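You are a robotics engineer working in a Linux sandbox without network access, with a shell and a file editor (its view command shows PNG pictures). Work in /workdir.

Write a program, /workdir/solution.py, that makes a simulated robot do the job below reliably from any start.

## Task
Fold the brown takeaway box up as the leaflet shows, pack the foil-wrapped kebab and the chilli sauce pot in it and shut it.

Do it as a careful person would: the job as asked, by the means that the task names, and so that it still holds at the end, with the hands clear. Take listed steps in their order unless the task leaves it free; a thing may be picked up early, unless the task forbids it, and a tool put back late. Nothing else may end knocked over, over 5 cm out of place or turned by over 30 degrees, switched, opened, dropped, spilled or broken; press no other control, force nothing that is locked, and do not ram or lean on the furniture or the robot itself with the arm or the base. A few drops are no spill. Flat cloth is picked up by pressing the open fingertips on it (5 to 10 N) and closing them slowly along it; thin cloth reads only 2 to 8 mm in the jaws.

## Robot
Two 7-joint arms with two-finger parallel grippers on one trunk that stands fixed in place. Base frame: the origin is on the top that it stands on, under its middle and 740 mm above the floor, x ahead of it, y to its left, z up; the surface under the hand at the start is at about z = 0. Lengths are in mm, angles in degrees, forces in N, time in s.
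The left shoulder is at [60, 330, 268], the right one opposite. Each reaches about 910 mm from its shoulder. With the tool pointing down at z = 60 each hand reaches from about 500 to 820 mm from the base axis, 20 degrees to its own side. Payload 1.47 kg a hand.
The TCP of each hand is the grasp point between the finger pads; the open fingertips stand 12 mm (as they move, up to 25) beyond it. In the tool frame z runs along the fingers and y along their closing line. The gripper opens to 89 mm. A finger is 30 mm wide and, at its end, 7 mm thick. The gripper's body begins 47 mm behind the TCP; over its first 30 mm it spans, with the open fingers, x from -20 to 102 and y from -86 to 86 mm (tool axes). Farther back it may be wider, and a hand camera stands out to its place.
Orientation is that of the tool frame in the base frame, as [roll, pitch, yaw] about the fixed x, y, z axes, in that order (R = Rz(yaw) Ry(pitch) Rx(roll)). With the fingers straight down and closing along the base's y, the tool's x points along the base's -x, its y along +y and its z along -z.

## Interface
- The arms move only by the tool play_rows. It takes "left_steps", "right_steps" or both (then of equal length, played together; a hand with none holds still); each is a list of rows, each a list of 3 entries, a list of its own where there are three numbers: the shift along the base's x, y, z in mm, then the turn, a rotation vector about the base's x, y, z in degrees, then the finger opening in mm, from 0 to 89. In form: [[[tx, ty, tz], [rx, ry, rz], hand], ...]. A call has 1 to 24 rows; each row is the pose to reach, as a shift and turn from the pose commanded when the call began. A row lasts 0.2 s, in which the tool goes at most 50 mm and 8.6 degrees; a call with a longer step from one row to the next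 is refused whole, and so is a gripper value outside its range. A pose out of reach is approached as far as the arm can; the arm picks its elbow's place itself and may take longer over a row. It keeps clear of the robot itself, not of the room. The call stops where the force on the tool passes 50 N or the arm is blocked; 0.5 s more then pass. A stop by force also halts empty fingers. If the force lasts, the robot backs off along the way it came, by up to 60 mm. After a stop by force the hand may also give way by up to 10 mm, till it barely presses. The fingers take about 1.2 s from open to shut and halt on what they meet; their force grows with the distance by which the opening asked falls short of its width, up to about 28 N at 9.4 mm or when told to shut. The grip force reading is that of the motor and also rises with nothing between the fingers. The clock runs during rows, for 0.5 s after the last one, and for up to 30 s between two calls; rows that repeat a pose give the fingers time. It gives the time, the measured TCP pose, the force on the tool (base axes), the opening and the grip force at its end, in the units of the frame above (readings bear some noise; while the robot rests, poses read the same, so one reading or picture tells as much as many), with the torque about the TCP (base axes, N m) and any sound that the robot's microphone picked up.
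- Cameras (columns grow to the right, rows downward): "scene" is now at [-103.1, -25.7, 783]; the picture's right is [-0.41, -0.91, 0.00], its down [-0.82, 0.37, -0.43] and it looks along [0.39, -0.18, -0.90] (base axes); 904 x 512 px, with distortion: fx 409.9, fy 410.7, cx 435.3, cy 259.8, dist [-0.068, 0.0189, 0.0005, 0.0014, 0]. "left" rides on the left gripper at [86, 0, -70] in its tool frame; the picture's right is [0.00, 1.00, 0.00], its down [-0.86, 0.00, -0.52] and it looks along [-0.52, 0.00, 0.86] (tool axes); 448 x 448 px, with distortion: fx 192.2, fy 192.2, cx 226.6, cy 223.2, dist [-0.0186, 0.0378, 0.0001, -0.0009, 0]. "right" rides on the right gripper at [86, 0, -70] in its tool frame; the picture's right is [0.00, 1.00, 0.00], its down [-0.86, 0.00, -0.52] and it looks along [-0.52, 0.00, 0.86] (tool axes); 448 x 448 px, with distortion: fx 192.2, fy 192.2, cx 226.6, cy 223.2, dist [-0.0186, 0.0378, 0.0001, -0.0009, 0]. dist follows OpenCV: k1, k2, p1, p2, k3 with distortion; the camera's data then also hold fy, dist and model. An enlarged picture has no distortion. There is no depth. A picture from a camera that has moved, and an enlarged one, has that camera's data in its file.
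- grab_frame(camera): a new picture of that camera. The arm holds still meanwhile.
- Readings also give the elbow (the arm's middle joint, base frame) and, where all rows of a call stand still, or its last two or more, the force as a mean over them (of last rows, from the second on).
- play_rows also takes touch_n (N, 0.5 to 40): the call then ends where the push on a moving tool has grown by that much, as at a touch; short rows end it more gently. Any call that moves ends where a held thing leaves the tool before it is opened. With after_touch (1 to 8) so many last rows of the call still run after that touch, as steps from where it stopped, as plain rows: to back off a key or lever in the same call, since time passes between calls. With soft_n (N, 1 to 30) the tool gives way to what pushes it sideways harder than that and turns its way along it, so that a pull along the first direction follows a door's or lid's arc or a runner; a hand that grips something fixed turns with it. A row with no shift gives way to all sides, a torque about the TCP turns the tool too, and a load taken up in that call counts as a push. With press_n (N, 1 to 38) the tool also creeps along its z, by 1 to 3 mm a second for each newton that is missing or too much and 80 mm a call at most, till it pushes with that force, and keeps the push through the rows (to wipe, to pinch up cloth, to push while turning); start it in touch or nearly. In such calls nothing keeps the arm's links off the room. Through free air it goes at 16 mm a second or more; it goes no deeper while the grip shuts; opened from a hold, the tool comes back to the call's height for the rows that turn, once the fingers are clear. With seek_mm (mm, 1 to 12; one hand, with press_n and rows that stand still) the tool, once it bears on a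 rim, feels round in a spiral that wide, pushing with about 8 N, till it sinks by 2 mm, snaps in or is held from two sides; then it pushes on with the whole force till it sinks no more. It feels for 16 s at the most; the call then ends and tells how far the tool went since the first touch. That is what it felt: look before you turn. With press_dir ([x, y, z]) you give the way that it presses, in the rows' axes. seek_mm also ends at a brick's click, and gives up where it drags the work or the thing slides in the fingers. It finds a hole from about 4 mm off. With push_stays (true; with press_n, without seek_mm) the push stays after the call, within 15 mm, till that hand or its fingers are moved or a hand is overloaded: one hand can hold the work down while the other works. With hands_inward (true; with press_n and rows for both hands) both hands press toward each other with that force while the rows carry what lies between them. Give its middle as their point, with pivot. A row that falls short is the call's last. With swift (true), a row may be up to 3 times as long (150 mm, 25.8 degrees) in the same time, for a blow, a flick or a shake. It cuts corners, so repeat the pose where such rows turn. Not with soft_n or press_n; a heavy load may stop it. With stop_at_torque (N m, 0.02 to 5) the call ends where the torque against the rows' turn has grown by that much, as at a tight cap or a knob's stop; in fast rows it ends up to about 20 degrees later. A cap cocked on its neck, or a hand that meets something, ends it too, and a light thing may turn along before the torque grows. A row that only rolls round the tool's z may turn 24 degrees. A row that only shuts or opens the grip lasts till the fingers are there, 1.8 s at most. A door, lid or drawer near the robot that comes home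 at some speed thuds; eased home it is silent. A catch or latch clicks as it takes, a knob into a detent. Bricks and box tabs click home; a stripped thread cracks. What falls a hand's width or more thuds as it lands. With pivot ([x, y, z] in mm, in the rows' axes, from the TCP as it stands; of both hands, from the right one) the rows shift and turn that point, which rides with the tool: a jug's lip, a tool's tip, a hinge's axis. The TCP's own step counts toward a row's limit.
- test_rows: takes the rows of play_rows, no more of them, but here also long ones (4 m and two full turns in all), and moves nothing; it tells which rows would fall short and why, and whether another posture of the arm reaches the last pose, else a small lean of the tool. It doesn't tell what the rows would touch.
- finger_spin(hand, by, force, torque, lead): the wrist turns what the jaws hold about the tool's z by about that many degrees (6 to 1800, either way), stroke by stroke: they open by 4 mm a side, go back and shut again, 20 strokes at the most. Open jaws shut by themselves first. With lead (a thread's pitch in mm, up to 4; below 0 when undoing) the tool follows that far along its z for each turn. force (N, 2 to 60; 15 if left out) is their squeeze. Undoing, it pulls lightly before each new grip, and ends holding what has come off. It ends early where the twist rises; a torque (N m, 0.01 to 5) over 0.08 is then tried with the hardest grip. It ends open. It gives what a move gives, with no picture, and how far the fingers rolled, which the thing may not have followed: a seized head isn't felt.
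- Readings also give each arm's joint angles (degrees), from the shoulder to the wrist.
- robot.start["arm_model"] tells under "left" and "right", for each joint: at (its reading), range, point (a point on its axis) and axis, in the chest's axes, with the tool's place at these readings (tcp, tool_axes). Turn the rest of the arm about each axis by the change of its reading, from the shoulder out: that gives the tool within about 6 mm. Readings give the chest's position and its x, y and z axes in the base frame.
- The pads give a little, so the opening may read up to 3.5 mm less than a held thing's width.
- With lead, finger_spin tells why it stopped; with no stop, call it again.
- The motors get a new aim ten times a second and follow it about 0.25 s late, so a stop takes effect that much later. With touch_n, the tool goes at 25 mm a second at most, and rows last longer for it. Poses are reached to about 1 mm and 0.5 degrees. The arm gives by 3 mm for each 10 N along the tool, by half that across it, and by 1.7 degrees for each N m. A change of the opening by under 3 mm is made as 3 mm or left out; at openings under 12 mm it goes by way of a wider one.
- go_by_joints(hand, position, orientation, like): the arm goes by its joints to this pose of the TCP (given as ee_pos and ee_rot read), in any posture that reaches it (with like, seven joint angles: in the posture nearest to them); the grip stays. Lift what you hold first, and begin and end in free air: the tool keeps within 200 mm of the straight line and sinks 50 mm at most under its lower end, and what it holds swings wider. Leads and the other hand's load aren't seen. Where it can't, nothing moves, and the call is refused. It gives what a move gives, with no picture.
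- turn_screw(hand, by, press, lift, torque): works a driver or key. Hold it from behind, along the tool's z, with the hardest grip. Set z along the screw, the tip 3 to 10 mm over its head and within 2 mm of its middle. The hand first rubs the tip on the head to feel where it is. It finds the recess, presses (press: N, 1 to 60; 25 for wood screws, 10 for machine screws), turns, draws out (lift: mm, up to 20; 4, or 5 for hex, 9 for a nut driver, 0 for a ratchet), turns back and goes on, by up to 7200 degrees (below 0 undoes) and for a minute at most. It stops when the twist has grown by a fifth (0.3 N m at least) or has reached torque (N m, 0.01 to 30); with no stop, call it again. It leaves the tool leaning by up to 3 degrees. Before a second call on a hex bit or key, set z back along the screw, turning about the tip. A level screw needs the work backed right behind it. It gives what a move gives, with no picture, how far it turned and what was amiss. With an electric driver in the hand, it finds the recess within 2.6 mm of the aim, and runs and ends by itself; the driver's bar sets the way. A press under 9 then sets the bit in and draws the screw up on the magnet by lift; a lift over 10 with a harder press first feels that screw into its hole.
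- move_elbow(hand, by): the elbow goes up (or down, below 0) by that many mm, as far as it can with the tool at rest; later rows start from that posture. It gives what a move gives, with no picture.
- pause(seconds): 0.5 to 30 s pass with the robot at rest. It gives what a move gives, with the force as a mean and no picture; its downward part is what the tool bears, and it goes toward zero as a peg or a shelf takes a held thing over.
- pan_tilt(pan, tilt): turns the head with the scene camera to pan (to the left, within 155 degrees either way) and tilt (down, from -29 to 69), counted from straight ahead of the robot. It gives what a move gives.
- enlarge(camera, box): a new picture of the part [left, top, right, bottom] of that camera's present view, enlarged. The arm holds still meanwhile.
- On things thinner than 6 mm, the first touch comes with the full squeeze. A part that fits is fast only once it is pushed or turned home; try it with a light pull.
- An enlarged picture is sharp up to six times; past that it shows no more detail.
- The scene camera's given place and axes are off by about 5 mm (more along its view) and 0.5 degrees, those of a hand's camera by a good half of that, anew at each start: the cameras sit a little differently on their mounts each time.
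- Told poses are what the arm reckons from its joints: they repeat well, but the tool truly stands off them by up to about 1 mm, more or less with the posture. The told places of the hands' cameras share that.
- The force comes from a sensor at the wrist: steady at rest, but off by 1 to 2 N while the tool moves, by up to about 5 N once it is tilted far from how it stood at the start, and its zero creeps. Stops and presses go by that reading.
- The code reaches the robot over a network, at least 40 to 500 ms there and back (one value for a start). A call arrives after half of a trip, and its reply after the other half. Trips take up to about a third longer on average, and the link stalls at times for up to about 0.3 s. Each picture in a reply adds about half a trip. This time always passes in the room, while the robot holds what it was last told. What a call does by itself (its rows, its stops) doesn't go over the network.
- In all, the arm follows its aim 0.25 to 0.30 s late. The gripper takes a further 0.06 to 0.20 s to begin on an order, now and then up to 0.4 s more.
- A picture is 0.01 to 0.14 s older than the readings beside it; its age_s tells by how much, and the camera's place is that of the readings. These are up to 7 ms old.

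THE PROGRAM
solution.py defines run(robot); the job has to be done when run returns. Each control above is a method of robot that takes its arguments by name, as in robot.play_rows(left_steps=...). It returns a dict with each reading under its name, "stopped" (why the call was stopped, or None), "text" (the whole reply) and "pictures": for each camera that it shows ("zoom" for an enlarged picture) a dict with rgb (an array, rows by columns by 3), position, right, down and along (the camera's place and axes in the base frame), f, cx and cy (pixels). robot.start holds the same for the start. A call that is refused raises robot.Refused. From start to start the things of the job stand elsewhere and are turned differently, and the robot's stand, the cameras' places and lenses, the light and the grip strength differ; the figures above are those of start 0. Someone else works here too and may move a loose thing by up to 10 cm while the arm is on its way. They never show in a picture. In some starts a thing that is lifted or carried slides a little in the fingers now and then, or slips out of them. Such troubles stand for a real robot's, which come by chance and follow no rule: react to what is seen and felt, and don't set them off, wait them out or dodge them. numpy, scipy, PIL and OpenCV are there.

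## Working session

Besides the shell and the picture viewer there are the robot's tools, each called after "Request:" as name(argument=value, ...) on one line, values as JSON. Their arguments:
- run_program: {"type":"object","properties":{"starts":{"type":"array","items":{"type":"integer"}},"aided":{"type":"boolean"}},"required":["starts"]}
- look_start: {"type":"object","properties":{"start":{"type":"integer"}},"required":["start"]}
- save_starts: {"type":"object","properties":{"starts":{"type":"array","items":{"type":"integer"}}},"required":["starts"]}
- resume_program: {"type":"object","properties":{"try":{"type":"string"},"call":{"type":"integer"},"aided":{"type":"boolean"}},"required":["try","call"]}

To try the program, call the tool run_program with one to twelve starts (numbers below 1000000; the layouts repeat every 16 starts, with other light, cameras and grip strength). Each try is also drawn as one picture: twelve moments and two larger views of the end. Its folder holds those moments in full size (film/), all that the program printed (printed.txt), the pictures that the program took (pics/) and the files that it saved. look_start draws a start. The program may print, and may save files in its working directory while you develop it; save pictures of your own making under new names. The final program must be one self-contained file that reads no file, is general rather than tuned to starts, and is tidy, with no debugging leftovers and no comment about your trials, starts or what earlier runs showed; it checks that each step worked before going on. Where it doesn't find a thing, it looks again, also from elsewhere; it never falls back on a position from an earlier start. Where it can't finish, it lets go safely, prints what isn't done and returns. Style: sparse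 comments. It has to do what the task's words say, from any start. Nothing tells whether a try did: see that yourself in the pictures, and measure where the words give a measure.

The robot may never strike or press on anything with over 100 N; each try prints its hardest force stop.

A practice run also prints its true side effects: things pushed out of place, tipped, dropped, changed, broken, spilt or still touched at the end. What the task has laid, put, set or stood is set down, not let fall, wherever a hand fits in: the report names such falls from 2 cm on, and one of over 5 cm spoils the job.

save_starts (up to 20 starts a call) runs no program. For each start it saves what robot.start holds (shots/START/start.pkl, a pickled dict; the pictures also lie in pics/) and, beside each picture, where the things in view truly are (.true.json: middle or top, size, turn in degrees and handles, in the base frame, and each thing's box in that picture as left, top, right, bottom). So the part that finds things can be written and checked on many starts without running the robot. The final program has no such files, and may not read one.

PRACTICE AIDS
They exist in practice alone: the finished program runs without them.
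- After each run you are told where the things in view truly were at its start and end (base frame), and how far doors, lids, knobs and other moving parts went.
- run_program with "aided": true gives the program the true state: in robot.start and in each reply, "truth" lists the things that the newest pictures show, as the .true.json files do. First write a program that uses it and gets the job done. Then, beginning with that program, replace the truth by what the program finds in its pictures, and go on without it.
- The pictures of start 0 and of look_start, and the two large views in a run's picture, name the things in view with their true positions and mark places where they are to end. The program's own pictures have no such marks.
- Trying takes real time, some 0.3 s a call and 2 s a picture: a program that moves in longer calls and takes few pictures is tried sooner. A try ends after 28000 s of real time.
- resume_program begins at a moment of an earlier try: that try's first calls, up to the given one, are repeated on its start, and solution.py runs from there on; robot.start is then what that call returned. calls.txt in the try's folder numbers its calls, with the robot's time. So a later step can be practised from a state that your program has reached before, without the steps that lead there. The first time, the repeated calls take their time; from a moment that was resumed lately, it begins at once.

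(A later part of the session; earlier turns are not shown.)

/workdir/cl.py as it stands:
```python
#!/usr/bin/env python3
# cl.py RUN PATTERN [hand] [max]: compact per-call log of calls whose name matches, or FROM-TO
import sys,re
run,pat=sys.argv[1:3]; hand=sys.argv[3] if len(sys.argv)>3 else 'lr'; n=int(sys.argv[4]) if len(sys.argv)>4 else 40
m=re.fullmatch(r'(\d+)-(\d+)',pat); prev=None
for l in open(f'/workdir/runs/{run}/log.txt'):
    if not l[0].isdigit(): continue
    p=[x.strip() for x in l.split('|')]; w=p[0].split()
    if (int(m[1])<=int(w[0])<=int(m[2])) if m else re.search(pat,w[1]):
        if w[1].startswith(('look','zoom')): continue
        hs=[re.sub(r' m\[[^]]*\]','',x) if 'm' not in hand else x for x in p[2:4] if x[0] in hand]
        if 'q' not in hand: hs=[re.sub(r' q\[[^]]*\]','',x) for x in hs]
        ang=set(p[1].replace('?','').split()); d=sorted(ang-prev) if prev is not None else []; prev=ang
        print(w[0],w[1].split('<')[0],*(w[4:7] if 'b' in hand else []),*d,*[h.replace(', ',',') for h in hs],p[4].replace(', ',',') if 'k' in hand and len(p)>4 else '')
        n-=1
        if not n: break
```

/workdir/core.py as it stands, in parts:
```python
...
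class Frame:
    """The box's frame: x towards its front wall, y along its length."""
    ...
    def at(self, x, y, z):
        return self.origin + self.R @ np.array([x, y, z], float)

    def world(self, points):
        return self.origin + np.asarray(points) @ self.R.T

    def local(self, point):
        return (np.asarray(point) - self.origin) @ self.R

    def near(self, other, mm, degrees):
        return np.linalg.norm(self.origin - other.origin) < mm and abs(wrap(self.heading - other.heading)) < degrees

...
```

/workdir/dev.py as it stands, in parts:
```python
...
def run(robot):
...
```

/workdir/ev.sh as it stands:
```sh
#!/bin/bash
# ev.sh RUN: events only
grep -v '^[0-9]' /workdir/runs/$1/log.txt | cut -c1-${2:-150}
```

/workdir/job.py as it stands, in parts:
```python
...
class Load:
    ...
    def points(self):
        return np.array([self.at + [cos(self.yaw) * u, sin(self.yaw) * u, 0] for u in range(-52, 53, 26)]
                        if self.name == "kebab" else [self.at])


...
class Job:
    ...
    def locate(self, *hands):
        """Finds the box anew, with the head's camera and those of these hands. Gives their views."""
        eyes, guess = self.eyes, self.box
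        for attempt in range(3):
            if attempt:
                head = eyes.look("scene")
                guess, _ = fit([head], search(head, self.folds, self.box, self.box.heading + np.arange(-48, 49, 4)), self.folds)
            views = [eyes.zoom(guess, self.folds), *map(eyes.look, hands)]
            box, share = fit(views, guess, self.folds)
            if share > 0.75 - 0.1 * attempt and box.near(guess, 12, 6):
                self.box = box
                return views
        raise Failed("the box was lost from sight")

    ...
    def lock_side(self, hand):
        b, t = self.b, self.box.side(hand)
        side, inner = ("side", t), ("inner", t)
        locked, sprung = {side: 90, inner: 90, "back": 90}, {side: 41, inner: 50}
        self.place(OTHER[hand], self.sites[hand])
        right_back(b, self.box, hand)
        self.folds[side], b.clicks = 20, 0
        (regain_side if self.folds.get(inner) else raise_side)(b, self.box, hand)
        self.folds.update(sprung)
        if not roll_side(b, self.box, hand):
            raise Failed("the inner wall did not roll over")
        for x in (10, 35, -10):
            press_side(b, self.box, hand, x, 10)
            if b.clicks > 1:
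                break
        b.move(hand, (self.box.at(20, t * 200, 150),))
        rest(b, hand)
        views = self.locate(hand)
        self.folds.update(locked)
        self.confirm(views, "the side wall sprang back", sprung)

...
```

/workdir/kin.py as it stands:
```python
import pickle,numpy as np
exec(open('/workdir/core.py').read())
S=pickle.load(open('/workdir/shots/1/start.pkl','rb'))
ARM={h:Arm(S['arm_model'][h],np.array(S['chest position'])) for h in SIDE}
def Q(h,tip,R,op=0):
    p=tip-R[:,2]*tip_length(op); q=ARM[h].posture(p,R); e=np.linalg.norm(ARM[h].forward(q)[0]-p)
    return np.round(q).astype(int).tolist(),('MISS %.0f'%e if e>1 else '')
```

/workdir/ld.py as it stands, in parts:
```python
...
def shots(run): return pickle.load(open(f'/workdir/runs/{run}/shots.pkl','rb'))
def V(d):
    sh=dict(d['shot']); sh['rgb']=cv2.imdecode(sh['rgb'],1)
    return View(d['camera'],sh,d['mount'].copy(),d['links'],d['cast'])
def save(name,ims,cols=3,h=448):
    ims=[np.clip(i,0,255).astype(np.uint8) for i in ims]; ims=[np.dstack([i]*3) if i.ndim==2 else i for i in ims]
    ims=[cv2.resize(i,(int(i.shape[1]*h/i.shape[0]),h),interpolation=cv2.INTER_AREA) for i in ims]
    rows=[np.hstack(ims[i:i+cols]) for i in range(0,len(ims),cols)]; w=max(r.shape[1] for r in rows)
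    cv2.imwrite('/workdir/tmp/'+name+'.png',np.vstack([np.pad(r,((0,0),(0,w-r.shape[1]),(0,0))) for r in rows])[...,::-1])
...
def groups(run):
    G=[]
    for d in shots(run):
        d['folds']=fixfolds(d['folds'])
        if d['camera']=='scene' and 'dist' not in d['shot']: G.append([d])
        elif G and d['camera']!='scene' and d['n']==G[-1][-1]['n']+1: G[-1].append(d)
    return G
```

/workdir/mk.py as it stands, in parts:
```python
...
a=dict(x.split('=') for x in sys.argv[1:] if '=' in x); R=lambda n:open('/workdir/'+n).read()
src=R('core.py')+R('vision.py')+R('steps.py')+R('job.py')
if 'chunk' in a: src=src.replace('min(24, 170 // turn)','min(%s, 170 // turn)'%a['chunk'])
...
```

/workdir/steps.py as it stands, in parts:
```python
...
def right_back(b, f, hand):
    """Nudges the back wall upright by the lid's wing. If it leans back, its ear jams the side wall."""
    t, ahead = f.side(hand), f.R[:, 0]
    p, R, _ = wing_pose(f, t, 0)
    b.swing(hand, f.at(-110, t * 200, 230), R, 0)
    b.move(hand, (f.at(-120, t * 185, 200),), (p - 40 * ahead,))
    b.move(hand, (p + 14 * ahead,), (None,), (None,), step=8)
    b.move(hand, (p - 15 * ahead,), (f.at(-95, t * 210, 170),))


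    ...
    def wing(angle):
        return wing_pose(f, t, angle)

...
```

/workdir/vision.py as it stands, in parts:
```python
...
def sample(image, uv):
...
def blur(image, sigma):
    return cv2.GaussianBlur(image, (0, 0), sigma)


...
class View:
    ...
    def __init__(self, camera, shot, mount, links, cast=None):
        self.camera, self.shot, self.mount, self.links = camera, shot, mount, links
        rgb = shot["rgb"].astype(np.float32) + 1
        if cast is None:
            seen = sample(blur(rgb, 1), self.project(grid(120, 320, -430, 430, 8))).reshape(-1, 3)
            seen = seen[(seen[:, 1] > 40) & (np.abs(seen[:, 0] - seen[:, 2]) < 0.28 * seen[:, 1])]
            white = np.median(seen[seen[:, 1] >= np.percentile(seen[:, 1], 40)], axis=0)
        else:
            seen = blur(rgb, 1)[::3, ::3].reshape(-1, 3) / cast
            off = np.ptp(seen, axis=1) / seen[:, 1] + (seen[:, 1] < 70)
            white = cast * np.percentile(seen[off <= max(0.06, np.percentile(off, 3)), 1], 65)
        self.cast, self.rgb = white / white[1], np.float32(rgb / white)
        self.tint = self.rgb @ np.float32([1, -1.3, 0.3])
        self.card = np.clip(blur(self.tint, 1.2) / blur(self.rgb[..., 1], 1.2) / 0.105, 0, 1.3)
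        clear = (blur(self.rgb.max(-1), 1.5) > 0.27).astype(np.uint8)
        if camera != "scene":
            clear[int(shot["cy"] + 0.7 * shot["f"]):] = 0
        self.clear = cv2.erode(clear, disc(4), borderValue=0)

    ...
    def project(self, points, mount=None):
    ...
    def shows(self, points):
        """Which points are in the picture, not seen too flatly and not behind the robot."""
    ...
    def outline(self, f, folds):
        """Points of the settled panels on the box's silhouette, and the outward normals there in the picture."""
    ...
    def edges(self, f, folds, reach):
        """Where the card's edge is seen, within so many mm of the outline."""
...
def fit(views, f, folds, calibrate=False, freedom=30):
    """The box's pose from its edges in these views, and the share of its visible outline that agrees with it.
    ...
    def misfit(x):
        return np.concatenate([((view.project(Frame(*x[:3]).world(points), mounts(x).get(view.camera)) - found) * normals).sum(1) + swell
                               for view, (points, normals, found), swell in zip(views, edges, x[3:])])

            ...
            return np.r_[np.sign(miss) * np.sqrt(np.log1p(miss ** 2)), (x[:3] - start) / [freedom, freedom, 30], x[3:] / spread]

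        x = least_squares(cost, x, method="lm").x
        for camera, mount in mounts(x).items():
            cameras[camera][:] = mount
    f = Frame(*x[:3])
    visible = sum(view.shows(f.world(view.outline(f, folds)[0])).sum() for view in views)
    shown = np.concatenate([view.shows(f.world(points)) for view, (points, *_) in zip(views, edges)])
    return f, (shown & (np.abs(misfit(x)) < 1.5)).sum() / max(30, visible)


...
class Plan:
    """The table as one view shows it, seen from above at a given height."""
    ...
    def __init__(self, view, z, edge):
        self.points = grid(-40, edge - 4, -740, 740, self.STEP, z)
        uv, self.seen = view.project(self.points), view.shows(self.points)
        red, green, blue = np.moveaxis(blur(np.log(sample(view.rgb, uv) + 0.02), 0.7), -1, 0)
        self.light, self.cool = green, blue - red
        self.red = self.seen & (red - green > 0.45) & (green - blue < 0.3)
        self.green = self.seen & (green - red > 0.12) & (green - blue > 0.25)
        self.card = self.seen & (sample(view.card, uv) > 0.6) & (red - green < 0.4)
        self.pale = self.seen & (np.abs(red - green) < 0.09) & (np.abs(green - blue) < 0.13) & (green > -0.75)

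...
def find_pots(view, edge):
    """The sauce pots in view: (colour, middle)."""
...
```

```bash
cd /workdir && for r in 062_start14 062_start4 062_start8 056_start0 051_start2 051_start3; do echo == $r; grep -E "^[0-9]+ (right_back|raise_side|roll_side)" runs/$r/log.txt | awk -F'|' '{split($1,a," "); printf "%s %s:", a[1], substr(a[2],1,5); n=split($2,w," "); for(i=1;i<=n;i++) if (w[i] ~ /^(back=|lid=|.lidwing)/) printf " %s", w[i]; printf "\n"}' | awk '{k=$0; sub(/^[0-9]+ [a-z_]+:/,"",k); if(k!=p) printf "%s; ", $0; p=k} END{print ""}'; done
```

```text
== 062_start14
163 right: back=84; 164 right: back=92 Llidwing=3 lid=3; 165 right: back=91; 168 raise: back=89; 170 raise: back=89?; 171 roll_: back=89; 198 right: back=90 lid=4 Rlidwing=4; 199 right: back=90; 202 raise: back=90?; 205 roll_: back=90; 206 roll_: back=90?; 
== 062_start4
161 right: back=82; 162 right: back=92; 163 right: back=91; 166 raise: back=89; 168 raise: back=89?; 169 roll_: back=89; 173 roll_: back=89?; 195 right: back=89; 196 right: back=90 lid=4 Rlidwing=5; 197 right: back=90; 200 raise: back=90?; 203 roll_: back=90; 204 roll_: back=90?; 
== 062_start8
160 right: back=84; 161 right: back=92 lid=4; 162 right: back=92 lid=3; 165 raise: back=90 lid=3?; 166 raise: back=90? lid=3?; 167 raise: back=90? lid=3; 168 roll_: back=90 lid=3?; 172 roll_: back=90? lid=3; 194 right: back=90; 195 right: back=90 Llidwing=4 lid=6; 196 right: back=90; 199 raise: back=90?; 202 roll_: back=90; 203 roll_: back=90?; 
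== 056_start0
167 right: back=84; 168 right: back=92 lid=3 Rlidwing=3; 169 right: back=91; 172 roll_: back=89; 174 roll_: back=89?; 175 roll_: back=89; 176 roll_: back=88; 179 roll_: back=88?; 201 right: back=88; 202 right: back=91 Llidwing=4 lid=4; 203 right: back=91; 206 roll_: back=91?; 
== 051_start2
151 right: back=84; 152 right: back=92 lid=4; 153 right: back=91; 156 roll_: back=90; 157 roll_: back=90?; 159 roll_: back=90; 163 roll_: back=90?; 185 right: back=90; 186 right: back=90 lid=6 Rlidwing=4; 187 right: back=90; 190 roll_: back=90?; 
== 051_start3
152 right: back=82 lid=3; 153 right: back=92 lid=4; 157 roll_: back=90 lid=4?; 158 roll_: back=81 lid=4?; 160 roll_: back=84 lid=4?; 186 right: back=87; 187 right: back=90 lid=6 Rlidwing=3; 188 right: back=90 lid=4; 191 roll_: back=90? lid=4?; 192 roll_: back=90? lid=4? Rlidwing=3; 
```

```bash
cd /workdir && ./cl.py 062_start13 170-180 lb 30; ls runs/062_start13 runs/062_start13/film; grep -n "right_back\|raise_side\|roll_side" runs/062_start13/calls.txt | head -3; sed -n 168,180p runs/062_start13/calls.txt | cut -c1-200
```

```text
170 swing 296.2 -58.8 -194.9 l [-109,-199,230] f[0.3,-0.2,0.0] w0.0 
171 right_back 296.2 -58.8 -194.9 l [-119,-133,150] f[0.1,-0.1,0.0] w0.0 
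172 right_back 296.2 -58.8 -194.9 back=92 lid=5 l [-65,-133,150] f[0.0,0.0,0.2] w0.0 
173 right_back 296.2 -58.8 -194.9 l [-94,-211,169] f[0.3,-0.0,0.2] w0.0 
174 swing 296.2 -58.8 -194.9 l [-24,-242,127] f[0.4,-0.3,0.2] w0.0 
175 raise_side 296.0 -59.0 -194.9 l [-23,-243,-23] f[0.6,-0.4,0.3] w0.0 
176 raise_side 295.6 -58.8 -194.6 Linner=10 Louter=20 Lwalltop=11 back=90 l [38,-207,37] f[0.1,-2.0,0.2] w0.0 
177 raise_side 296.6 -58.4 -195.2 Lfrontear=90 Linner=5 Llidwing=7 Louter=87 Lwalltop=6 l [40,-102,98] f[-0.1,-0.9,0.3] w0.0 
178 raise_side 296.8 -58.6 -194.9 Lbackear=93 Linner=60 Louter=90 Lwalltop=29 l [39,-79,59] f[0.1,-1.8,2.2] w50.8 
179 roll_side 295.6 -59.4 -194.8 Lbackear=90 Linner=99 Lwalltop=13 Rbackear=90 back=76 l [38,-88,18] f[0.3,-3.0,2.7] w43.6 
180 roll_side 295.8 -60.0 -194.9 Lwalltop=14 l [37,-88,16] f[0.9,-7.0,12.3] w43.1 
runs/062_start13:
calls.txt
film
film.png
log.txt
pics
printed.txt
shots.pkl
solution.py
states.pkl

runs/062_start13/film:
00_0s.png
01_17s.png
02_78s.png
03_96s.png
04_128s.png
05_163s.png
06_183s.png
07_235s.png
08_313s.png
09_400s.png
10_498s.png
11_535s.png
168 430.6 s enlarge
169 431.0 s grab_frame
170 433.4 s go_by_joints
171 435.1 s play_rows
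172 437.6 s play_rows
173 439.1 s play_rows
174 441.6 s go_by_joints
175 443.5 s play_rows
176 446.6 s play_rows
177 449.7 s play_rows
178 453.6 s play_rows
179 456.9 s play_rows
180 457.8 s play_rows
```

```bash
cd /workdir && cat > tmp/a.py <<'EOF'
exec(open('/workdir/ld.py').read())
G=groups('062_start13')
ims=[]
for g in G:
    if g[0]['n'] in (204,205,206,207,208,74,82):
        f=Frame(*g[0]['box']); fo=g[0]['folds']
        vs=[V(d) for d in g]
        r=fit(vs,Frame(*g[0]['guess']),fo); print(g[0]['n'],fo,r[1],np.round(f.local(r[0].origin),1),[fit([v],f,fo)[1] for v in vs])
        for v in vs:
            im=v.rgb*200; im=np.ascontiguousarray(im.clip(0,255).astype(np.uint8))
            p,n=v.outline(f,fo); s=v.shows(f.world(p))
            for uv,k in zip(v.project(f.world(p)),s): cv2.circle(im,tuple(uv.astype(int)),2,(0,255,0) if k else (255,0,0),-1)
            for uv in v.edges(f,fo,4)[2]: cv2.circle(im,tuple(uv.astype(int)),1,(0,0,255),-1)
            ims.append(im)
print([g[0]['n'] for g in G])
save('a',ims[:6],3,400)
EOF
python3 tmp/a.py
```

```text
74 {'front': 70} 0.6057347670250897 [0.  0.9 0. ] [np.float64(0.5325443786982249), np.float64(0.8679245283018868)]
82 {'front': 70} 0.6187050359712231 [1.4 1.1 0. ] [np.float64(0.5411764705882353), np.float64(0.8584905660377359)]
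205 {'front': 90, 'back': 82, ('front ear', 1): 90, ('back ear', 1): 90, ('front ear', -1): 90, ('back ear', -1): 90, ('side', -1): 41, ('inner', -1): 50} 0.03333333333333333 [0.3 0.  0. ] [np.float64(0.0), 0]
208 {'front': 90, 'back': 82, ('front ear', 1): 90, ('back ear', 1): 90, ('front ear', -1): 90, ('back ear', -1): 90, ('side', -1): 41, ('inner', -1): 50} 0.03333333333333333 [ 0.3 -0.2  0. ] [np.float64(0.0), 0]
[5, 15, 38, 49, 68, 74, 77, 80, 82, 85, 88, 113, 125, 141, 152, 168, 196, 205, 208, 211, 217, 226, 229, 232]
```

View /workdir/tmp/a.png

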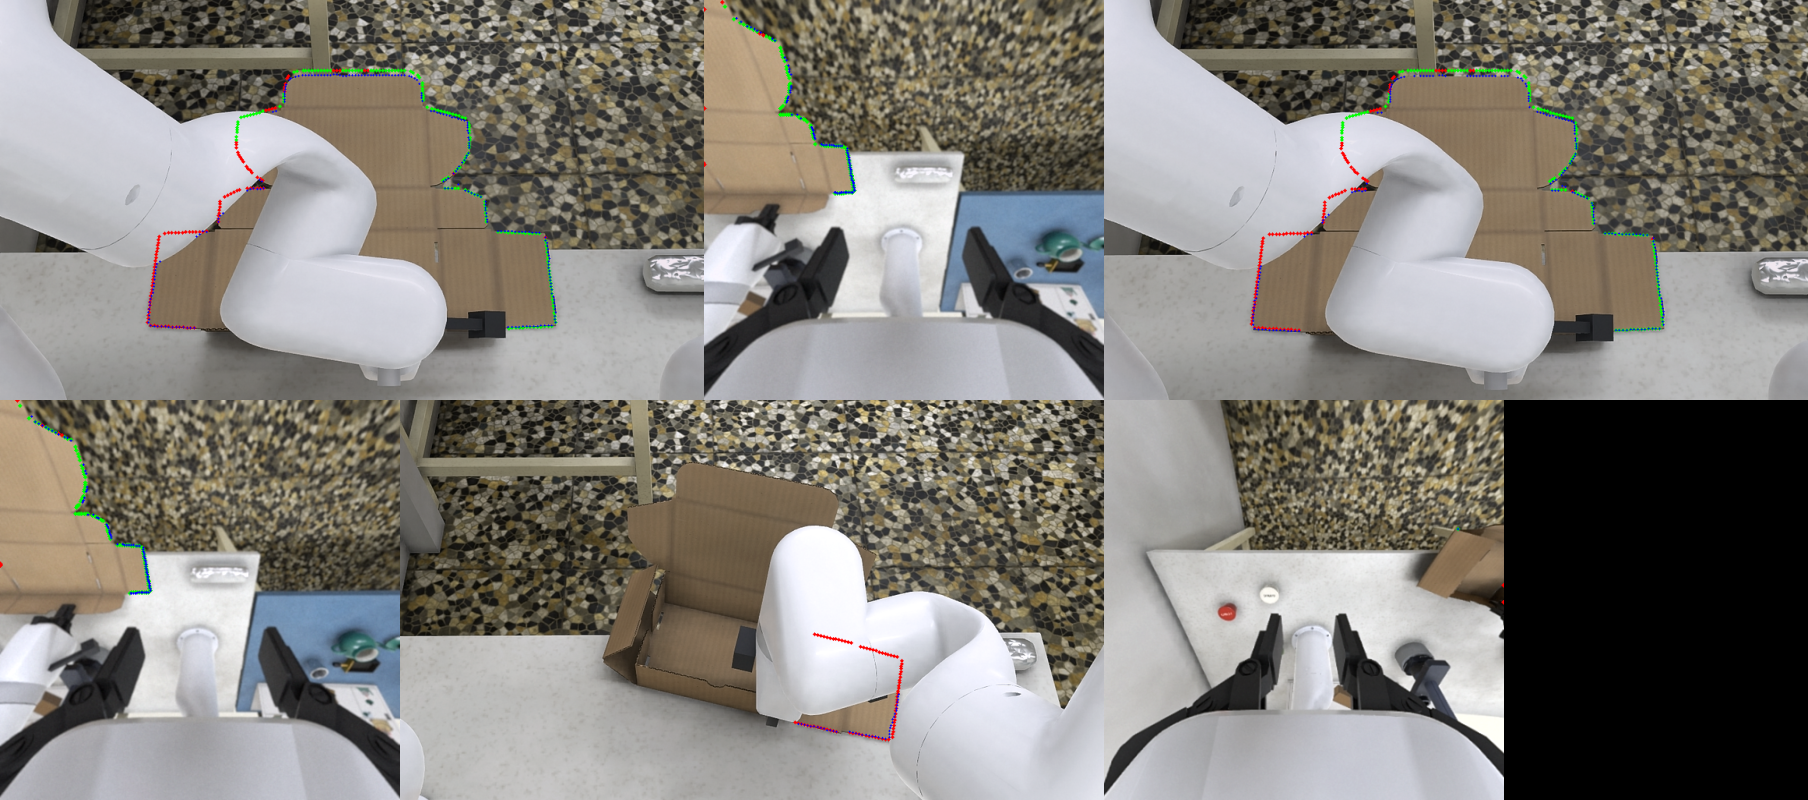

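```bash
cd /workdir && ./ev.sh 062_start8 170 | sed -n '/== 8/,$p' | head -30; ./cl.py 062_start8 243-290 bk 40 | sed 's/f\[[^]]*\] y[^ ]* t[^ ]* //' | cut -c1-140
```

```text
== 8 #214 t525 elbow 39 back=90 front=90 Lbackear=90? Lfrontear=90 Linner=92 Louter=90? Lwalltop=88 Rbackear=90 Rfrontear=90 Rinner=92 Router=90 Rwalltop=88 
 #217 loc l 0.3 -7.3 0.1 > -0.6 -0.0 -0.0 [0.97]
 #220 loc l -0.4 -0.3 0.2 > -0.7 0.5 -0.1 [0.97]
 #226 loc lr -0.4 0.5 0.3 > -0.5 0.5 0.3 [0.94]
 #232 spot kebab [-1.5 -2. ] 0
 #246 loc lr -0.5 0.5 0.3 > -0.4 0.5 0.4 [0.96]
 #246 inbox [20.  1.] kebab [-2.4 -3.1] 1
== 9 #246 t577 elbow 0 back=90? front=90? Lbackear=90 Lfrontear=90? Linner=92? Louter=90? Lwalltop=88 Rbackear=90 Rfrontear=90 Rinner=92 Router=90 Rwalltop=88 
 #249 loc lr -0.4 0.5 0.4 > -0.4 0.5 0.3 [0.96]
 #255 spot chilli [-0.4 -2.5] 
 #278 loc lr -123.1 60.1 -59.4 > -123.1 60.1 -59.4 [0.08, 0.65, 0.29, 0.64, 0.3]
!! 10 #278 the box was lost from sight @ locate back=91 front=90 Lbackear=90? Lfrontear=90? Linner=92? Louter=90? Lwalltop=88? lid=3 Rbackear=90 Rfrontear=90 Rinner=92 Ro
 #289 loc lr -123.1 60.1 -59.4 > -123.1 60.1 -59.4 [0.07, 0.65, 0.33, 0.67, 0.3]
!! 10 #289 the box was lost from sight @ locate back=91 front=90 Lbackear=90? Lfrontear=90? Linner=92? Louter=90? Lwalltop=88? lid=3 Rbackear=90 Rfrontear=90 Rinner=92 Ro
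 #300 loc lr -123.1 60.1 -59.4 > -123.1 60.1 -59.4 [0.08, 0.67, 0.33, 0.64, 0.3]
!! 10 #300 the box was lost from sight @ locate back=91 front=90 Lbackear=90? Lfrontear=90? Linner=92? Louter=90? Lwalltop=88? lid=3 Rbackear=90 Rfrontear=90 Rinner=92 Ro
GAVE UP
243 swing 299.9 -27.0 -180.5 c[171.0,158.0,14.0] y-98.0 t0
250 grip 299.9 -27.0 -180.5 c[171.0,158.0,14.0] y-98.0 t0
251 swing 299.8 -27.0 -180.1 c[171.0,158.0,14.0] y-98.0 t0
252 line_up 299.8 -27.0 -180.1 c[171.0,158.0,14.0] y-98.0 t0
253 approach 299.7 -27.0 -180.1 c[171.0,158.0,14.0] y-98.0 t0
254 pick 299.7 -27.0 -180.1 c[171.0,158.0,14.0] y-98.0 t0
256 close_on 299.7 -27.0 -180.1 c[171.0,158.0,14.0] y-98.0 t0
257 close_on 299.7 -27.0 -180.1 c[171.0,158.0,14.0] y-98.0 t0
258 close_on 299.7 -27.0 -180.1 c[171.0,156.0,15.0] y-97.0 t0
259 bring 299.7 -27.0 -180.1 c[311.0,204.0,55.0] y-131.0 t4
260 bring 235.9 -50.4 -147.0 lid=5 c[294.0,172.0,100.0] y164.0 t1
261 bring 193.9 -87.4 -121.3 back=91 lid=8 c[333.0,-28.0,97.0] y97.0 t0
262 bring 187.6 -98.0 -119.8 lid=6 c[334.0,-28.0,27.0] y97.0 t0
263 touch 186.3 -100.0 -119.8 lid=4 c[334.0,-27.0,15.0] y97.0 t0
264 bring 185.6 -102.3 -120.9 c[334.0,-28.0,14.0] y98.0 t0
265 bring 185.6 -102.3 -120.9 lid=3 c[334.0,-28.0,14.0] y98.0 t0
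266 retire 185.6 -102.2 -120.9 c[334.0,-28.0,14.0] y98.0 t0
267 swing 185.6 -102.3 -120.9 c[334.0,-28.0,14.0] y98.0 t0
```

```bash
cd /workdir && ./ev.sh 062_start4 150 | sed -n '/== 8/,$p' | head -60
```

```text
== 8 #215 t592 elbow 5 back=90 front=90 Lbackear=90 Lfrontear=90 Linner=92 Louter=90 Lwalltop=88 Rbackear=90? Rfrontear=90 Rinner=92 Router=90? Rwallt
 #218 loc r 0.6 6.9 0.3 > 0.0 -0.0 0.1 [0.98]
 #221 loc r -0.4 -0.6 0.3 > -0.0 0.3 0.0 [0.99]
 #227 loc lr 0.4 0.5 -0.3 > -0.2 0.1 0.1 [0.97]
 #233 spot kebab [-1.5 -3.5] -2
 #247 loc lr -0.2 0.1 0.1 > -0.0 0.0 0.1 [0.98]
 #247 inbox [20.  3.] kebab [-2.8 -1.2] 1
== 9 #247 t652 elbow 30 back=90? front=90? Lbackear=90 Lfrontear=90? Linner=92 Louter=90 Lwalltop=88 Rbackear=90 Rfrontear=90? Rinner=92 Router=90 Rwa
 #250 loc lr -0.0 0.0 0.1 > 0.0 -0.0 0.2 [0.96]
 #256 spot chilli [-1.  -2.4] 
   [262] stopped in row 10 (left hand): the held thing left the tool
 #268 loc lr 0.0 -0.0 0.2 > 0.2 0.1 0.2 [0.97]
 #274 spot chilli missing
 #278 spot chilli [-0.3 -0.3] 
 #293 spot chilli [-0.7 -2.2] 
   [299] stopped in row 13 (left hand): the held thing left the tool
 #305 loc lr 0.2 -0.6 0.2 > 0.1 0.1 0.1 [0.96]
 #320 spot chilli [-0.2 -3.2] 
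 #327 spot chilli missing
 #333 spot chilli [ 0.4 -0.6] 
   [336] right hand would fall short: row 6 (row 6: the arm would meet the other arm; short by 31.0 mm and 17.0 degrees; another posture of the arm re
 #341 spot chilli missing
 #347 spot chilli [ 0.4 -0.4] 
 #353 spot chilli missing
 #359 spot chilli [ 0.3 -0.5] 
 #365 spot chilli missing
 #371 spot chilli [ 0.5 -0.6] 
!! 10 #371 the chilli sauce pot could not be picked up @ pick back=90? front=90? Lbackear=90? Lfrontear=90 Linner=92 Louter=90 Lwalltop=88 Rbackear=90
 #374 loc lr 0.1 0.1 0.1 > -0.0 0.1 0.0 [0.95]
 #380 spot chilli missing
 #386 spot chilli [ 0.7 -0.4] 
 #392 spot chilli missing
 #398 spot chilli [ 0.3 -0.5] 
   [401] right hand would fall short: row 6 (row 6: the arm would meet the other arm; short by 32.0 mm and 18.0 degrees; another posture of the arm re
 #406 spot chilli missing
 #412 spot chilli [ 0.4 -0.3] 
   [415] right hand would fall short: row 6 (row 6: the arm would meet the other arm; short by 34.0 mm and 19.0 degrees; another posture of the arm re
 #420 spot chilli missing
 #426 spot chilli [ 0.2 -0.7] 
   [429] right hand would fall short: row 6 (row 6: the arm would meet the other arm; short by 34.0 mm and 19.0 degrees; another posture of the arm re
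 #434 spot chilli missing
 #440 spot chilli [ 0.6 -0.3] 
!! 10 #440 the chilli sauce pot could not be picked up @ pick back=90? front=90? Lbackear=90? Lfrontear=90 Linner=92 Louter=90 Lwalltop=88 Rbackear=90
 #443 loc lr -0.0 0.1 0.0 > 0.1 0.1 0.0 [0.95]
   [446] right hand would fall short: row 6 (row 6: the arm would meet the other arm; short by 31.0 mm and 17.0 degrees; another posture of the arm re
   [448] right hand would fall short: row 6 (row 6: the arm would meet the other arm; short by 34.0 mm and 16.0 degrees; another posture of the arm re
 #453 spot chilli missing
 #459 spot chilli [ 0.7 -0.4] 
 #465 spot chilli missing
 #471 spot chilli [ 0.4 -0.3] 
 #477 spot chilli missing
 #483 spot chilli [ 0.4 -0.6] 
   [486] right hand would fall short: row 6 (row 6: the arm would meet the other arm; short by 32.0 mm and 18.0 degrees; another posture of the arm re
 #491 spot chilli missing
 #497 spot chilli [ 0.2 -0.7] 
   [500] right hand would fall short: row 6 (row 6: the arm would meet the other arm; short by 31.0 mm and 17.0 degrees; another posture of the arm re
 #505 spot chilli missing
 #511 spot chilli [ 0.5 -0.7] 
!! 10 #511 the chilli sauce pot could not be picked up @ pick back=90? front=90? Lbackear=90? Lfrontear=90 Linner=92 Louter=90 Lwalltop=88 Rbackear=90
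GAVE UP
```

```bash
cd /workdir && ./cl.py 062_start8 250-262 lrq 40 | cut -c1-220; ./cl.py 062_start4 250-300 lk 60 | sed 's/ f\[[^]]*\] y[^ ]* t[^ ]* / /' | cut -c1-140
cat > tmp/a.py <<'EOF'
exec(open('/workdir/ld.py').read())
ims=[]
for d in shots('062_start4'):
    if d['n'] in (274,327,341,353):
        v=V(d); ims.append(v.rgb*200); print(d['n'],d['camera'],find_pots(v,385))
im=cv2.imread('runs/062_start8/film.png'); print(im.shape)
save('a',ims,4,400)
EOF
python3 tmp/a.py
```

```text
250 grip l [-57,-372,300] f[0.7,-0.2,-0.3] w64.0 q[-2,-35,0,132,0,82,-2] r [-63,317,301] f[-0.3,0.1,0.3] w48.3 q[-3,-35,0,132,0,83,-3] 
251 swing l [41,-186,300] f[0.4,-0.1,-0.1] w64.0 q[-7,-35,30,127,18,100,2] r [-61,318,301] f[-0.2,0.2,0.2] w48.3 q[-3,-35,0,132,0,83,-3] 
252 line_up l [41,-186,300] f[0.4,-0.1,-0.1] w64.0 q[-7,-35,30,127,18,100,2] r [-61,318,301] f[-0.2,0.2,0.2] w48.3 q[-3,-35,0,132,0,83,-3] 
253 approach l [126,-187,100] f[0.6,-0.2,0.2] w64.0 q[5,-45,43,163,35,74,4] r [-61,318,301] f[-0.5,0.3,0.3] w48.3 q[-3,-35,0,132,0,83,-3] 
254 pick l [126,-186,100] f[0.7,-0.1,0.0] w64.0 q[5,-45,43,163,35,73,4] r [-61,318,301] f[-0.5,0.2,0.3] w48.3 q[-3,-35,0,132,0,83,-3] 
256 close_on l [129,-183,42] f[0.7,0.0,0.1] w64.0 q[3,-34,52,167,41,58,3] r [-61,318,301] f[-0.5,0.2,0.1] w48.3 q[-3,-35,0,132,0,83,-3] 
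257 close_on l [129,-183,15] f[0.8,-0.1,-0.2] w64.0 q[0,-26,57,168,42,49,3] r [-61,318,301] f[-0.2,-0.0,0.1] w48.3 q[-3,-35,0,132,0,83,-3] 
258 close_on l [128,-183,18] f[0.8,0.0,0.0] w46.4 q[0,-27,57,168,42,50,3] r [-61,318,301] f[-0.2,0.1,0.2] w48.3 q[-3,-35,0,132,0,83,-3] 
259 bring l [-11,-231,55] f[0.5,0.0,-0.5] w46.4 q[-17,-17,48,155,12,48,-29] r [-61,318,301] f[-0.3,0.3,0.3] w48.3 q[-3,-35,0,132,0,83,-3] 
260 bring lid=5 l [-170,-155,101] f[0.3,-0.5,-0.6] w46.4 q[6,-31,40,159,8,50,-78] r [57,315,301] f[-0.1,0.2,0.1] w48.3 q[-3,-35,0,132,0,83,-3] 
261 bring back=91 lid=8 l [-124,88,97] f[-0.2,-1.3,-0.5] w46.4 q[9,1,48,138,-24,35,-104] r [134,276,301] f[-0.1,0.3,0.1] w48.3 q[-3,-35,0,132,0,83,-3] 
262 bring lid=6 l [-134,92,27] f[-0.5,-0.7,-0.2] w46.4 q[14,15,41,138,-48,30,-86] r [129,272,301] f[-0.1,0.3,0.3] w48.3 q[-3,-35,0,132,0,83,-3] 
251 grip l [-60,-342,300] f[-0.4,0.8,-0.1] w64.0 c[187.0,456.0,14.0] y82.0 t0
252 swing l [40,-454,300] f[-0.4,0.9,0.3] w64.0 c[187.0,456.0,14.0] y82.0 t0
253 line_up l [40,-454,300] f[-0.4,0.9,0.3] w64.0 c[187.0,456.0,14.0] y82.0 t0
254 approach l [113,-455,100] f[-0.4,0.7,0.5] w64.0 c[187.0,456.0,14.0] y82.0 t0
255 pick l [113,-454,100] f[-0.3,0.7,0.4] w64.0 c[187.0,456.0,14.0] y82.0 t0
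257 close_on l [115,-450,41] f[-0.1,0.7,0.3] w64.0 c[187.0,456.0,14.0] y82.0 t0
258 close_on l [114,-451,15] f[-0.3,0.8,0.1] w64.0 c[187.0,456.0,14.0] y82.0 t0
259 close_on l [114,-452,18] f[-0.3,0.7,0.3] w46.6 c[187.0,457.0,14.0] y82.0 t0
260 bring l [-10,-347,55] f[-0.4,0.2,-0.6] w46.6 c[312.0,350.0,55.0] y23.0 t15
261 bring l [-4,-245,77] f[-0.2,0.6,-0.5] w46.6 c[304.0,245.0,77.0] y-78.0 t0
262 bring l [19,-169,100] f[-0.3,0.2,-0.1] w42.5 c[294.0,205.0,14.0] y142.0 t0
263 bring l [19,-169,100] f[-0.3,0.2,0.0] w43.7 c[294.0,205.0,14.0] y142.0 t0
264 retire l [18,-170,300] f[-0.3,0.9,-0.1] w43.7 c[294.0,205.0,14.0] y142.0 t0
265 swing l [-60,-343,300] f[-0.5,0.7,0.1] w43.3 c[294.0,205.0,14.0] y142.0 t0
269 grip l [-60,-343,300] f[-0.5,0.8,0.1] w64.4 c[294.0,205.0,14.0] y142.0 t0
270 swing l [40,-451,300] f[-0.5,1.0,0.2] w64.4 c[294.0,205.0,14.0] y142.0 t0
271 line_up l [40,-451,300] f[-0.5,1.0,0.2] w64.4 c[294.0,205.0,14.0] y142.0 t0
272 approach l [114,-450,100] f[-0.4,0.8,0.5] w64.4 c[294.0,205.0,14.0] y142.0 t0
273 pick l [114,-450,101] f[-0.4,0.9,0.2] w64.4 c[294.0,205.0,14.0] y142.0 t0
275 swing l [-60,-342,300] f[-0.1,0.5,0.0] w64.4 c[294.0,205.0,14.0] y142.0 t0
279 swing l [-230,-342,300] f[-0.6,0.8,-0.1] w64.4 c[294.0,205.0,14.0] y142.0 t0
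280 grip l [-231,-342,300] f[-0.3,0.6,-0.1] w64.4 c[294.0,205.0,14.0] y142.0 t0
289 swing l [7,-202,300] f[-0.1,1.3,0.7] w64.4 c[294.0,205.0,14.0] y142.0 t0
290 line_up l [7,-202,300] f[-0.1,1.3,0.7] w64.4 c[294.0,205.0,14.0] y142.0 t0
291 approach l [6,-203,100] f[-0.4,0.8,0.2] w64.4 c[294.0,205.0,14.0] y142.0 t0
292 pick l [6,-203,100] f[-0.3,1.0,0.1] w64.4 c[294.0,205.0,14.0] y142.0 t0
294 close_on l [7,-200,42] f[-0.4,0.8,0.2] w64.4 c[294.0,205.0,14.0] y142.0 t0
295 close_on l [7,-200,15] f[-0.5,0.6,0.2] w64.4 c[294.0,205.0,14.0] y142.0 t0
296 close_on l [6,-201,18] f[-0.5,0.8,0.2] w46.6 c[294.0,205.0,15.0] y142.0 t0
297 bring l [-9,-242,55] f[-0.2,1.0,-0.3] w46.6 c[312.0,245.0,55.0] y57.0 t14
298 bring l [-2,-236,89] f[-0.4,0.8,-0.5] w46.6 c[302.0,236.0,89.0] y-33.0 t0
299 bring l [29,-129,100] f[-0.5,1.0,-0.2] w43.3 c[297.0,152.0,14.0] y149.0 t0
300 bring l [29,-129,100] f[-0.4,0.7,-0.2] w43.3 c[297.0,152.0,14.0] y149.0 t0
274 left [('green', array([ 86.43908277, 487.83442344,   0.        ])), ('white', array([285. , 487.5,   0. ]))]
327 right []
341 right []
353 right []
(1000, 1280, 3)
```

View /workdir/tmp/a.png

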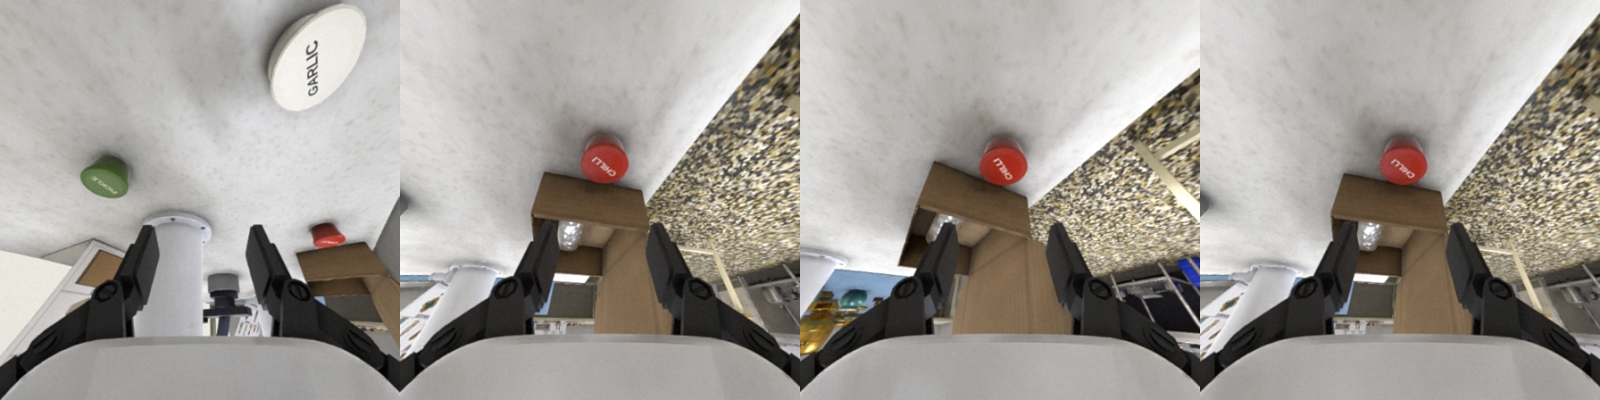

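```bash
cd /workdir && cat runs/062_start4/printed.txt | head -20 | cut -c1-200; tail -5 runs/062_start4/printed.txt | cut -c1-300; cat > tmp/a.py <<'EOF'
exec(open('/workdir/ld.py').read())
for d in shots('062_start4'):
    if d['n'] in (256,327,341,):
        v=V(d); p=Plan(v,27,385); c=d['truth']['chilli sauce pot']['centre']
        red, green, blue = np.moveaxis(blur(np.log(sample(v.rgb, v.project(p.points)) + 0.02), 0.7), -1, 0)
        r=np.linalg.norm(p.points[...,:2]-c[:2],axis=2)
        print(d['n'],'pot rg',np.percentile((red-green)[r<20],(5,25,50,95)).round(2),'gb',np.percentile((green-blue)[r<20],(5,50,95)).round(2),'red area near',(p.red&(r<30)).sum()*6.25,'far',(p.red&(r>34)&(r<120)).sum()*6.25, 'seen',p.seen[(r>25)&(r<40)].mean(),(p.pale|p.card)[(r>25)&(r<40)].mean())
        m=p.red&(r>34)&(r<120)
        if m.any(): print('  far rg',np.percentile((red-green)[m],(5,50,95)).round(2),np.percentile((green-blue)[m],(5,50,95)).round(2))
EOF
python3 tmp/a.py
```

```text
 #215 loc r 0.7 0.1 0.0 > 0.4 6.5 0.3 [0.99]
The chilli sauce pot slipped from the fingers.
The chilli sauce pot slipped from the fingers.
   [336] right hand would fall short: row 6 (row 6: the arm would meet the other arm; short by 31.0 mm and 17.0 degrees; another posture of the arm reaches the last pose)
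!! 10 #371 the chilli sauce pot could not be picked up @ pick back=90? front=90? Lbackear=90? Lfrontear=90 Linner=92 Louter=90 Lwalltop=88 Rbackear=90? Rfrontear=90 Rinner=92 Router=90 Rwalltop=88
   [401] right hand would fall short: row 6 (row 6: the arm would meet the other arm; short by 32.0 mm and 18.0 degrees; another posture of the arm reaches the last pose)
   [415] right hand would fall short: row 6 (row 6: the arm would meet the other arm; short by 34.0 mm and 19.0 degrees; another posture of the arm reaches the last pose)
   [429] right hand would fall short: row 6 (row 6: the arm would meet the other arm; short by 34.0 mm and 19.0 degrees; another posture of the arm reaches the last pose)
!! 10 #440 the chilli sauce pot could not be picked up @ pick back=90? front=90? Lbackear=90? Lfrontear=90 Linner=92 Louter=90 Lwalltop=88 Rbackear=90? Rfrontear=90 Rinner=92 Router=90 Rwalltop=88
   [446] right hand would fall short: row 6 (row 6: the arm would meet the other arm; short by 31.0 mm and 17.0 degrees; another posture of the arm reaches the last pose)
   [448] right hand would fall short: row 6 (row 6: the arm would meet the other arm; short by 34.0 mm and 16.0 degrees; another posture of the arm reaches the last pose)
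   [486] right hand would fall short: row 6 (row 6: the arm would meet the other arm; short by 32.0 mm and 18.0 degrees; another posture of the arm reaches the last pose)
   [500] right hand would fall short: row 6 (row 6: the arm would meet the other arm; short by 31.0 mm and 17.0 degrees; another posture of the arm reaches the last pose)
!! 10 #511 the chilli sauce pot could not be picked up @ pick back=90? front=90? Lbackear=90? Lfrontear=90 Linner=92 Louter=90 Lwalltop=88 Rbackear=90? Rfrontear=90 Rinner=92 Router=90 Rwalltop=88
GAVE UP
   [448] right hand would fall short: row 6 (row 6: the arm would meet the other arm; short by 34.0 mm and 16.0 degrees; another posture of the arm reaches the last pose)
   [486] right hand would fall short: row 6 (row 6: the arm would meet the other arm; short by 32.0 mm and 18.0 degrees; another posture of the arm reaches the last pose)
   [500] right hand would fall short: row 6 (row 6: the arm would meet the other arm; short by 31.0 mm and 17.0 degrees; another posture of the arm reaches the last pose)
!! 10 #511 the chilli sauce pot could not be picked up @ pick back=90? front=90? Lbackear=90? Lfrontear=90 Linner=92 Louter=90 Lwalltop=88 Rbackear=90? Rfrontear=90 Rinner=92 Router=90 Rwalltop=88
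GAVE UP
256 pot rg [0.53 0.89 0.97 1.07] gb [0.07 0.14 0.19] red area near 1756.25 far 0.0 seen 1.0 0.9713114754098361
327 pot rg [0.52 0.78 0.89 1.16] gb [0.04 0.12 0.29] red area near 1750.0 far 0.0 seen 0.7657841140529531 0.7189409368635438
341 pot rg [0.56 0.92 1.06 1.23] gb [0.11 0.25 0.41] red area near 1275.0 far 0.0 seen 0.8492871690427699 0.7963340122199593
```

```bash
cd /workdir
python3 - <<'EOF'
import re
def sub(fn,a,b,n=1):
    s=open(fn).read(); assert s.count(a)>=1,(fn,a); assert n==0 or s.count(a)==n,(fn,a,s.count(a)); open(fn,'w').write(s.replace(a,b))
sub('steps.py','''    """Nudges the back wall upright by the lid's wing. If it leans back, its ear jams the side wall."""''',
 '''    """Nudges the back wall almost upright by the lid's wing. Farther back its ear, and farther on the wing, jams the side wall."""''')
sub('steps.py','(p + 14 * ahead,)','(p + 8 * ahead,)')
sub('job.py','''        right_back(b, self.box, hand)
''','''        if self.folds["back"] < 90:
            right_back(b, self.box, hand)
''')
sub('job.py','''        views = self.locate(hand)
        self.folds.update(locked)
''','''        self.folds.update(locked if b.clicks > 1 else sprung)
        views = self.locate(hand)
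        self.folds.update(locked)
''')
sub('job.py','''        locked, sprung = {side: 90, inner: 90, "back": 90}, {side: 41, inner: 50}''','''        locked, sprung = {side: 90, inner: 90, "back": 90}, {side: 41, inner: 50, "back": self.folds["back"]}''')
sub('job.py','''self.box.heading + np.arange(-48, 49, 4))''','''self.box.heading + np.arange(-span, span, 4))''')
sub('job.py','''        for attempt in range(3):
            if attempt:
                head''','''        for span, enough in ((0, 0.7), (40, 0.65), (180, 0.6)):
            if span:
                head''')
sub('job.py','share > 0.75 - 0.1 * attempt and','share > enough and')
sub('vision.py','''        clear = (blur(self.rgb.max(-1), 1.5) > 0.27).astype(np.uint8)''','''        clear = (blur(self.rgb.max(-1), 1.5) > np.where(self.card > 0.9, 0.14, 0.27)).astype(np.uint8)''')
sub('vision.py','(green - blue < 0.3)','(green - blue < 0.5 * (red - green))')
sub('vision.py','''    return f, (shown & (np.abs(misfit(x)) < 1.5)).sum() / max(30, visible)''','''    agrees = np.abs(misfit(x)) < 2
    return f, agrees.sum() / max(30, visible + (agrees & ~shown).sum())''')
EOF
cat > tmp/sh.py <<'EOF'
exec(open('/workdir/ld.py').read())
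import multiprocessing as mp
def one(run):
    out=[]
    for g in groups(run):
        f=Frame(*g[0]['box']); fo=g[0]['folds']; vs=[V(d) for d in g]
        if g[0]['stage']==0: continue
        r,s=fit(vs,f,fo); bad=[]
        for dx,dy,dh in ((35,0,0),(0,40,0),(-30,-30,12),(0,0,25),(10,-60,0),(0,0,180)):
            q,s2=fit(vs,Frame(*f.at(dx,dy,0)[:2],f.heading+dh),fo)
            if not q.near(f,6,3) and q.near(Frame(*f.at(dx,dy,0)[:2],f.heading+dh),12,6): bad.append((round(s2,2),dx,dy,dh))
        out.append((run[4:],g[0]['n'],g[0]['stage'],round(s,2),np.round(f.local(r.origin)[:2],1).tolist(),max(bad) if bad else (0,)))
    return out
R=sum(mp.Pool(4).map(one,['062_start13','062_start14','062_start8','056_start0']),[])
print(len(R),'true share pct',np.percentile([r[3] for r in R],(0,5,25,50)),'false',np.percentile([r[5][0] for r in R],(50,75,90,100)))
for r in R:
    if r[3]<0.78 or r[5][0]>0.6 or np.hypot(*r[4])>3: print(*r)
EOF
nproc; time python3 tmp/sh.py 2>&1 | sed 's/np.float64//g' | tail -50
```

```text
2
start14 318 13 0.97 [-0.3, 0.2] ((0.84), 0, 0, 180)
start14 330 13 0.99 [0.1, 0.3] ((0.85), 0, 0, 180)
start14 349 14 0.99 [0.2, -0.1] ((0.99), 0, 0, 180)
start8 45 1 0.95 [0.9, 0.9] ((0.61), 0, 0, 180)
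start8 102 4 0.86 [0.3, 0.3] ((0.85), 0, 0, 180)
start8 114 5 0.91 [0.1, 0.0] ((0.98), 0, 0, 180)
start8 130 5 0.96 [-0.2, 0.1] ((0.93), 0, 0, 180)
start8 141 6 0.97 [-0.4, 0.7] ((0.86), 0, 0, 180)
start8 157 6 0.97 [-0.2, 0.4] ((0.98), 0, 0, 180)
start8 190 8 0.99 [-0.2, 0.5] ((0.62), 0, 0, 180)
start8 213 8 0.96 [0.2, -6.0] ((0.95), 0, 0, 180)
start8 216 9 0.99 [-0.6, 0.2] ((0.83), 0, 0, 180)
start8 219 9 0.98 [-0.7, 0.5] ((0.84), 0, 0, 180)
start8 224 9 0.97 [-0.5, 0.5] ((0.89), 0, 0, 180)
start8 244 9 0.98 [-0.4, 0.5] ((0.87), 0, 0, 180)
start8 247 10 0.98 [-0.4, 0.5] ((0.9), 0, 0, 180)
start8 268 10 0.98 [0.4, -0.5] ((0.84), 0, 0, 180)
start8 272 10 0.99 [1.1, 0.7] ((0.85), 0, 0, 180)
start8 276 10 0.95 [1.2, 0.6] ((0.84), 0, 0, 180)
start8 279 10 0.99 [0.1, -0.5] ((0.83), 0, 0, 180)
start8 283 10 0.99 [1.2, 0.7] ((0.84), 0, 0, 180)
start8 287 10 0.99 [1.1, 0.7] ((0.83), 0, 0, 180)
start8 290 10 1.01 [0.2, -0.6] ((0.8), 0, 0, 180)
start8 294 10 0.97 [1.2, 0.5] ((0.84), 0, 0, 180)
start8 298 10 0.99 [1.2, 0.6] ((0.84), 0, 0, 180)
start0 15 1 0.94 [0.3, -1.0] ((0.64), 0, 0, 180)
start0 26 1 0.92 [0.6, -0.9] ((0.66), 0, 0, 180)
start0 59 1 0.93 [0.3, -0.9] ((0.71), 0, 0, 180)
start0 82 2 0.89 [0.7, 0.7] ((0.62), 0, 0, 180)
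start0 84 3 0.9 [0.7, -0.9] ((0.62), 0, 0, 180)
start0 109 4 0.83 [0.3, -1.1] ((0.84), 0, 0, 180)
start0 121 5 0.86 [0.8, -0.5] ((0.95), 0, 0, 180)
start0 137 5 0.92 [0.6, -0.6] ((0.92), 0, 0, 180)
start0 148 6 0.93 [0.3, -0.7] ((0.84), 0, 0, 180)
start0 164 6 0.98 [0.4, -0.7] ((0.96), 0, 0, 180)
start0 197 8 0.98 [0.4, 0.0] ((0.68), 0, 0, 180)
start0 220 8 0.92 [0.6, -1.0] ((0.98), 0, 0, 180)
start0 223 9 0.92 [-0.6, -0.1] ((0.94), 0, 0, 180)
start0 228 9 0.98 [-0.1, -0.6] ((0.91), 0, 0, 180)
start0 248 9 0.98 [-0.2, -0.5] ((0.89), 0, 0, 180)
start0 251 10 0.98 [-0.2, -0.4] ((0.89), 0, 0, 180)
start0 272 10 0.98 [-0.1, -0.3] ((0.9), 0, 0, 180)
start0 304 10 0.98 [-0.1, -0.3] ((0.89), 0, 0, 180)
start0 307 11 0.98 [-0.1, -0.3] ((0.9), 0, 0, 180)
start0 320 11 0.99 [0.3, -0.7] ((0.85), 0, 0, 180)
start0 336 12 0.98 [0.1, -0.6] ((0.9), 0, 0, 180)
start0 341 13 0.98 [-0.1, -0.3] ((0.91), 0, 0, 180)
start0 348 13 0.98 [0.5, -1.1] ((0.85), 0, 0, 180)
start0 360 13 1.02 [0.4, -1.0] ((0.84), 0, 0, 180)
start0 378 14 0.99 [-0.2, -0.5] ((0.95), 0, 0, 180)
real	0m58.455s
user	1m54.559s
sys	0m0.725s
```

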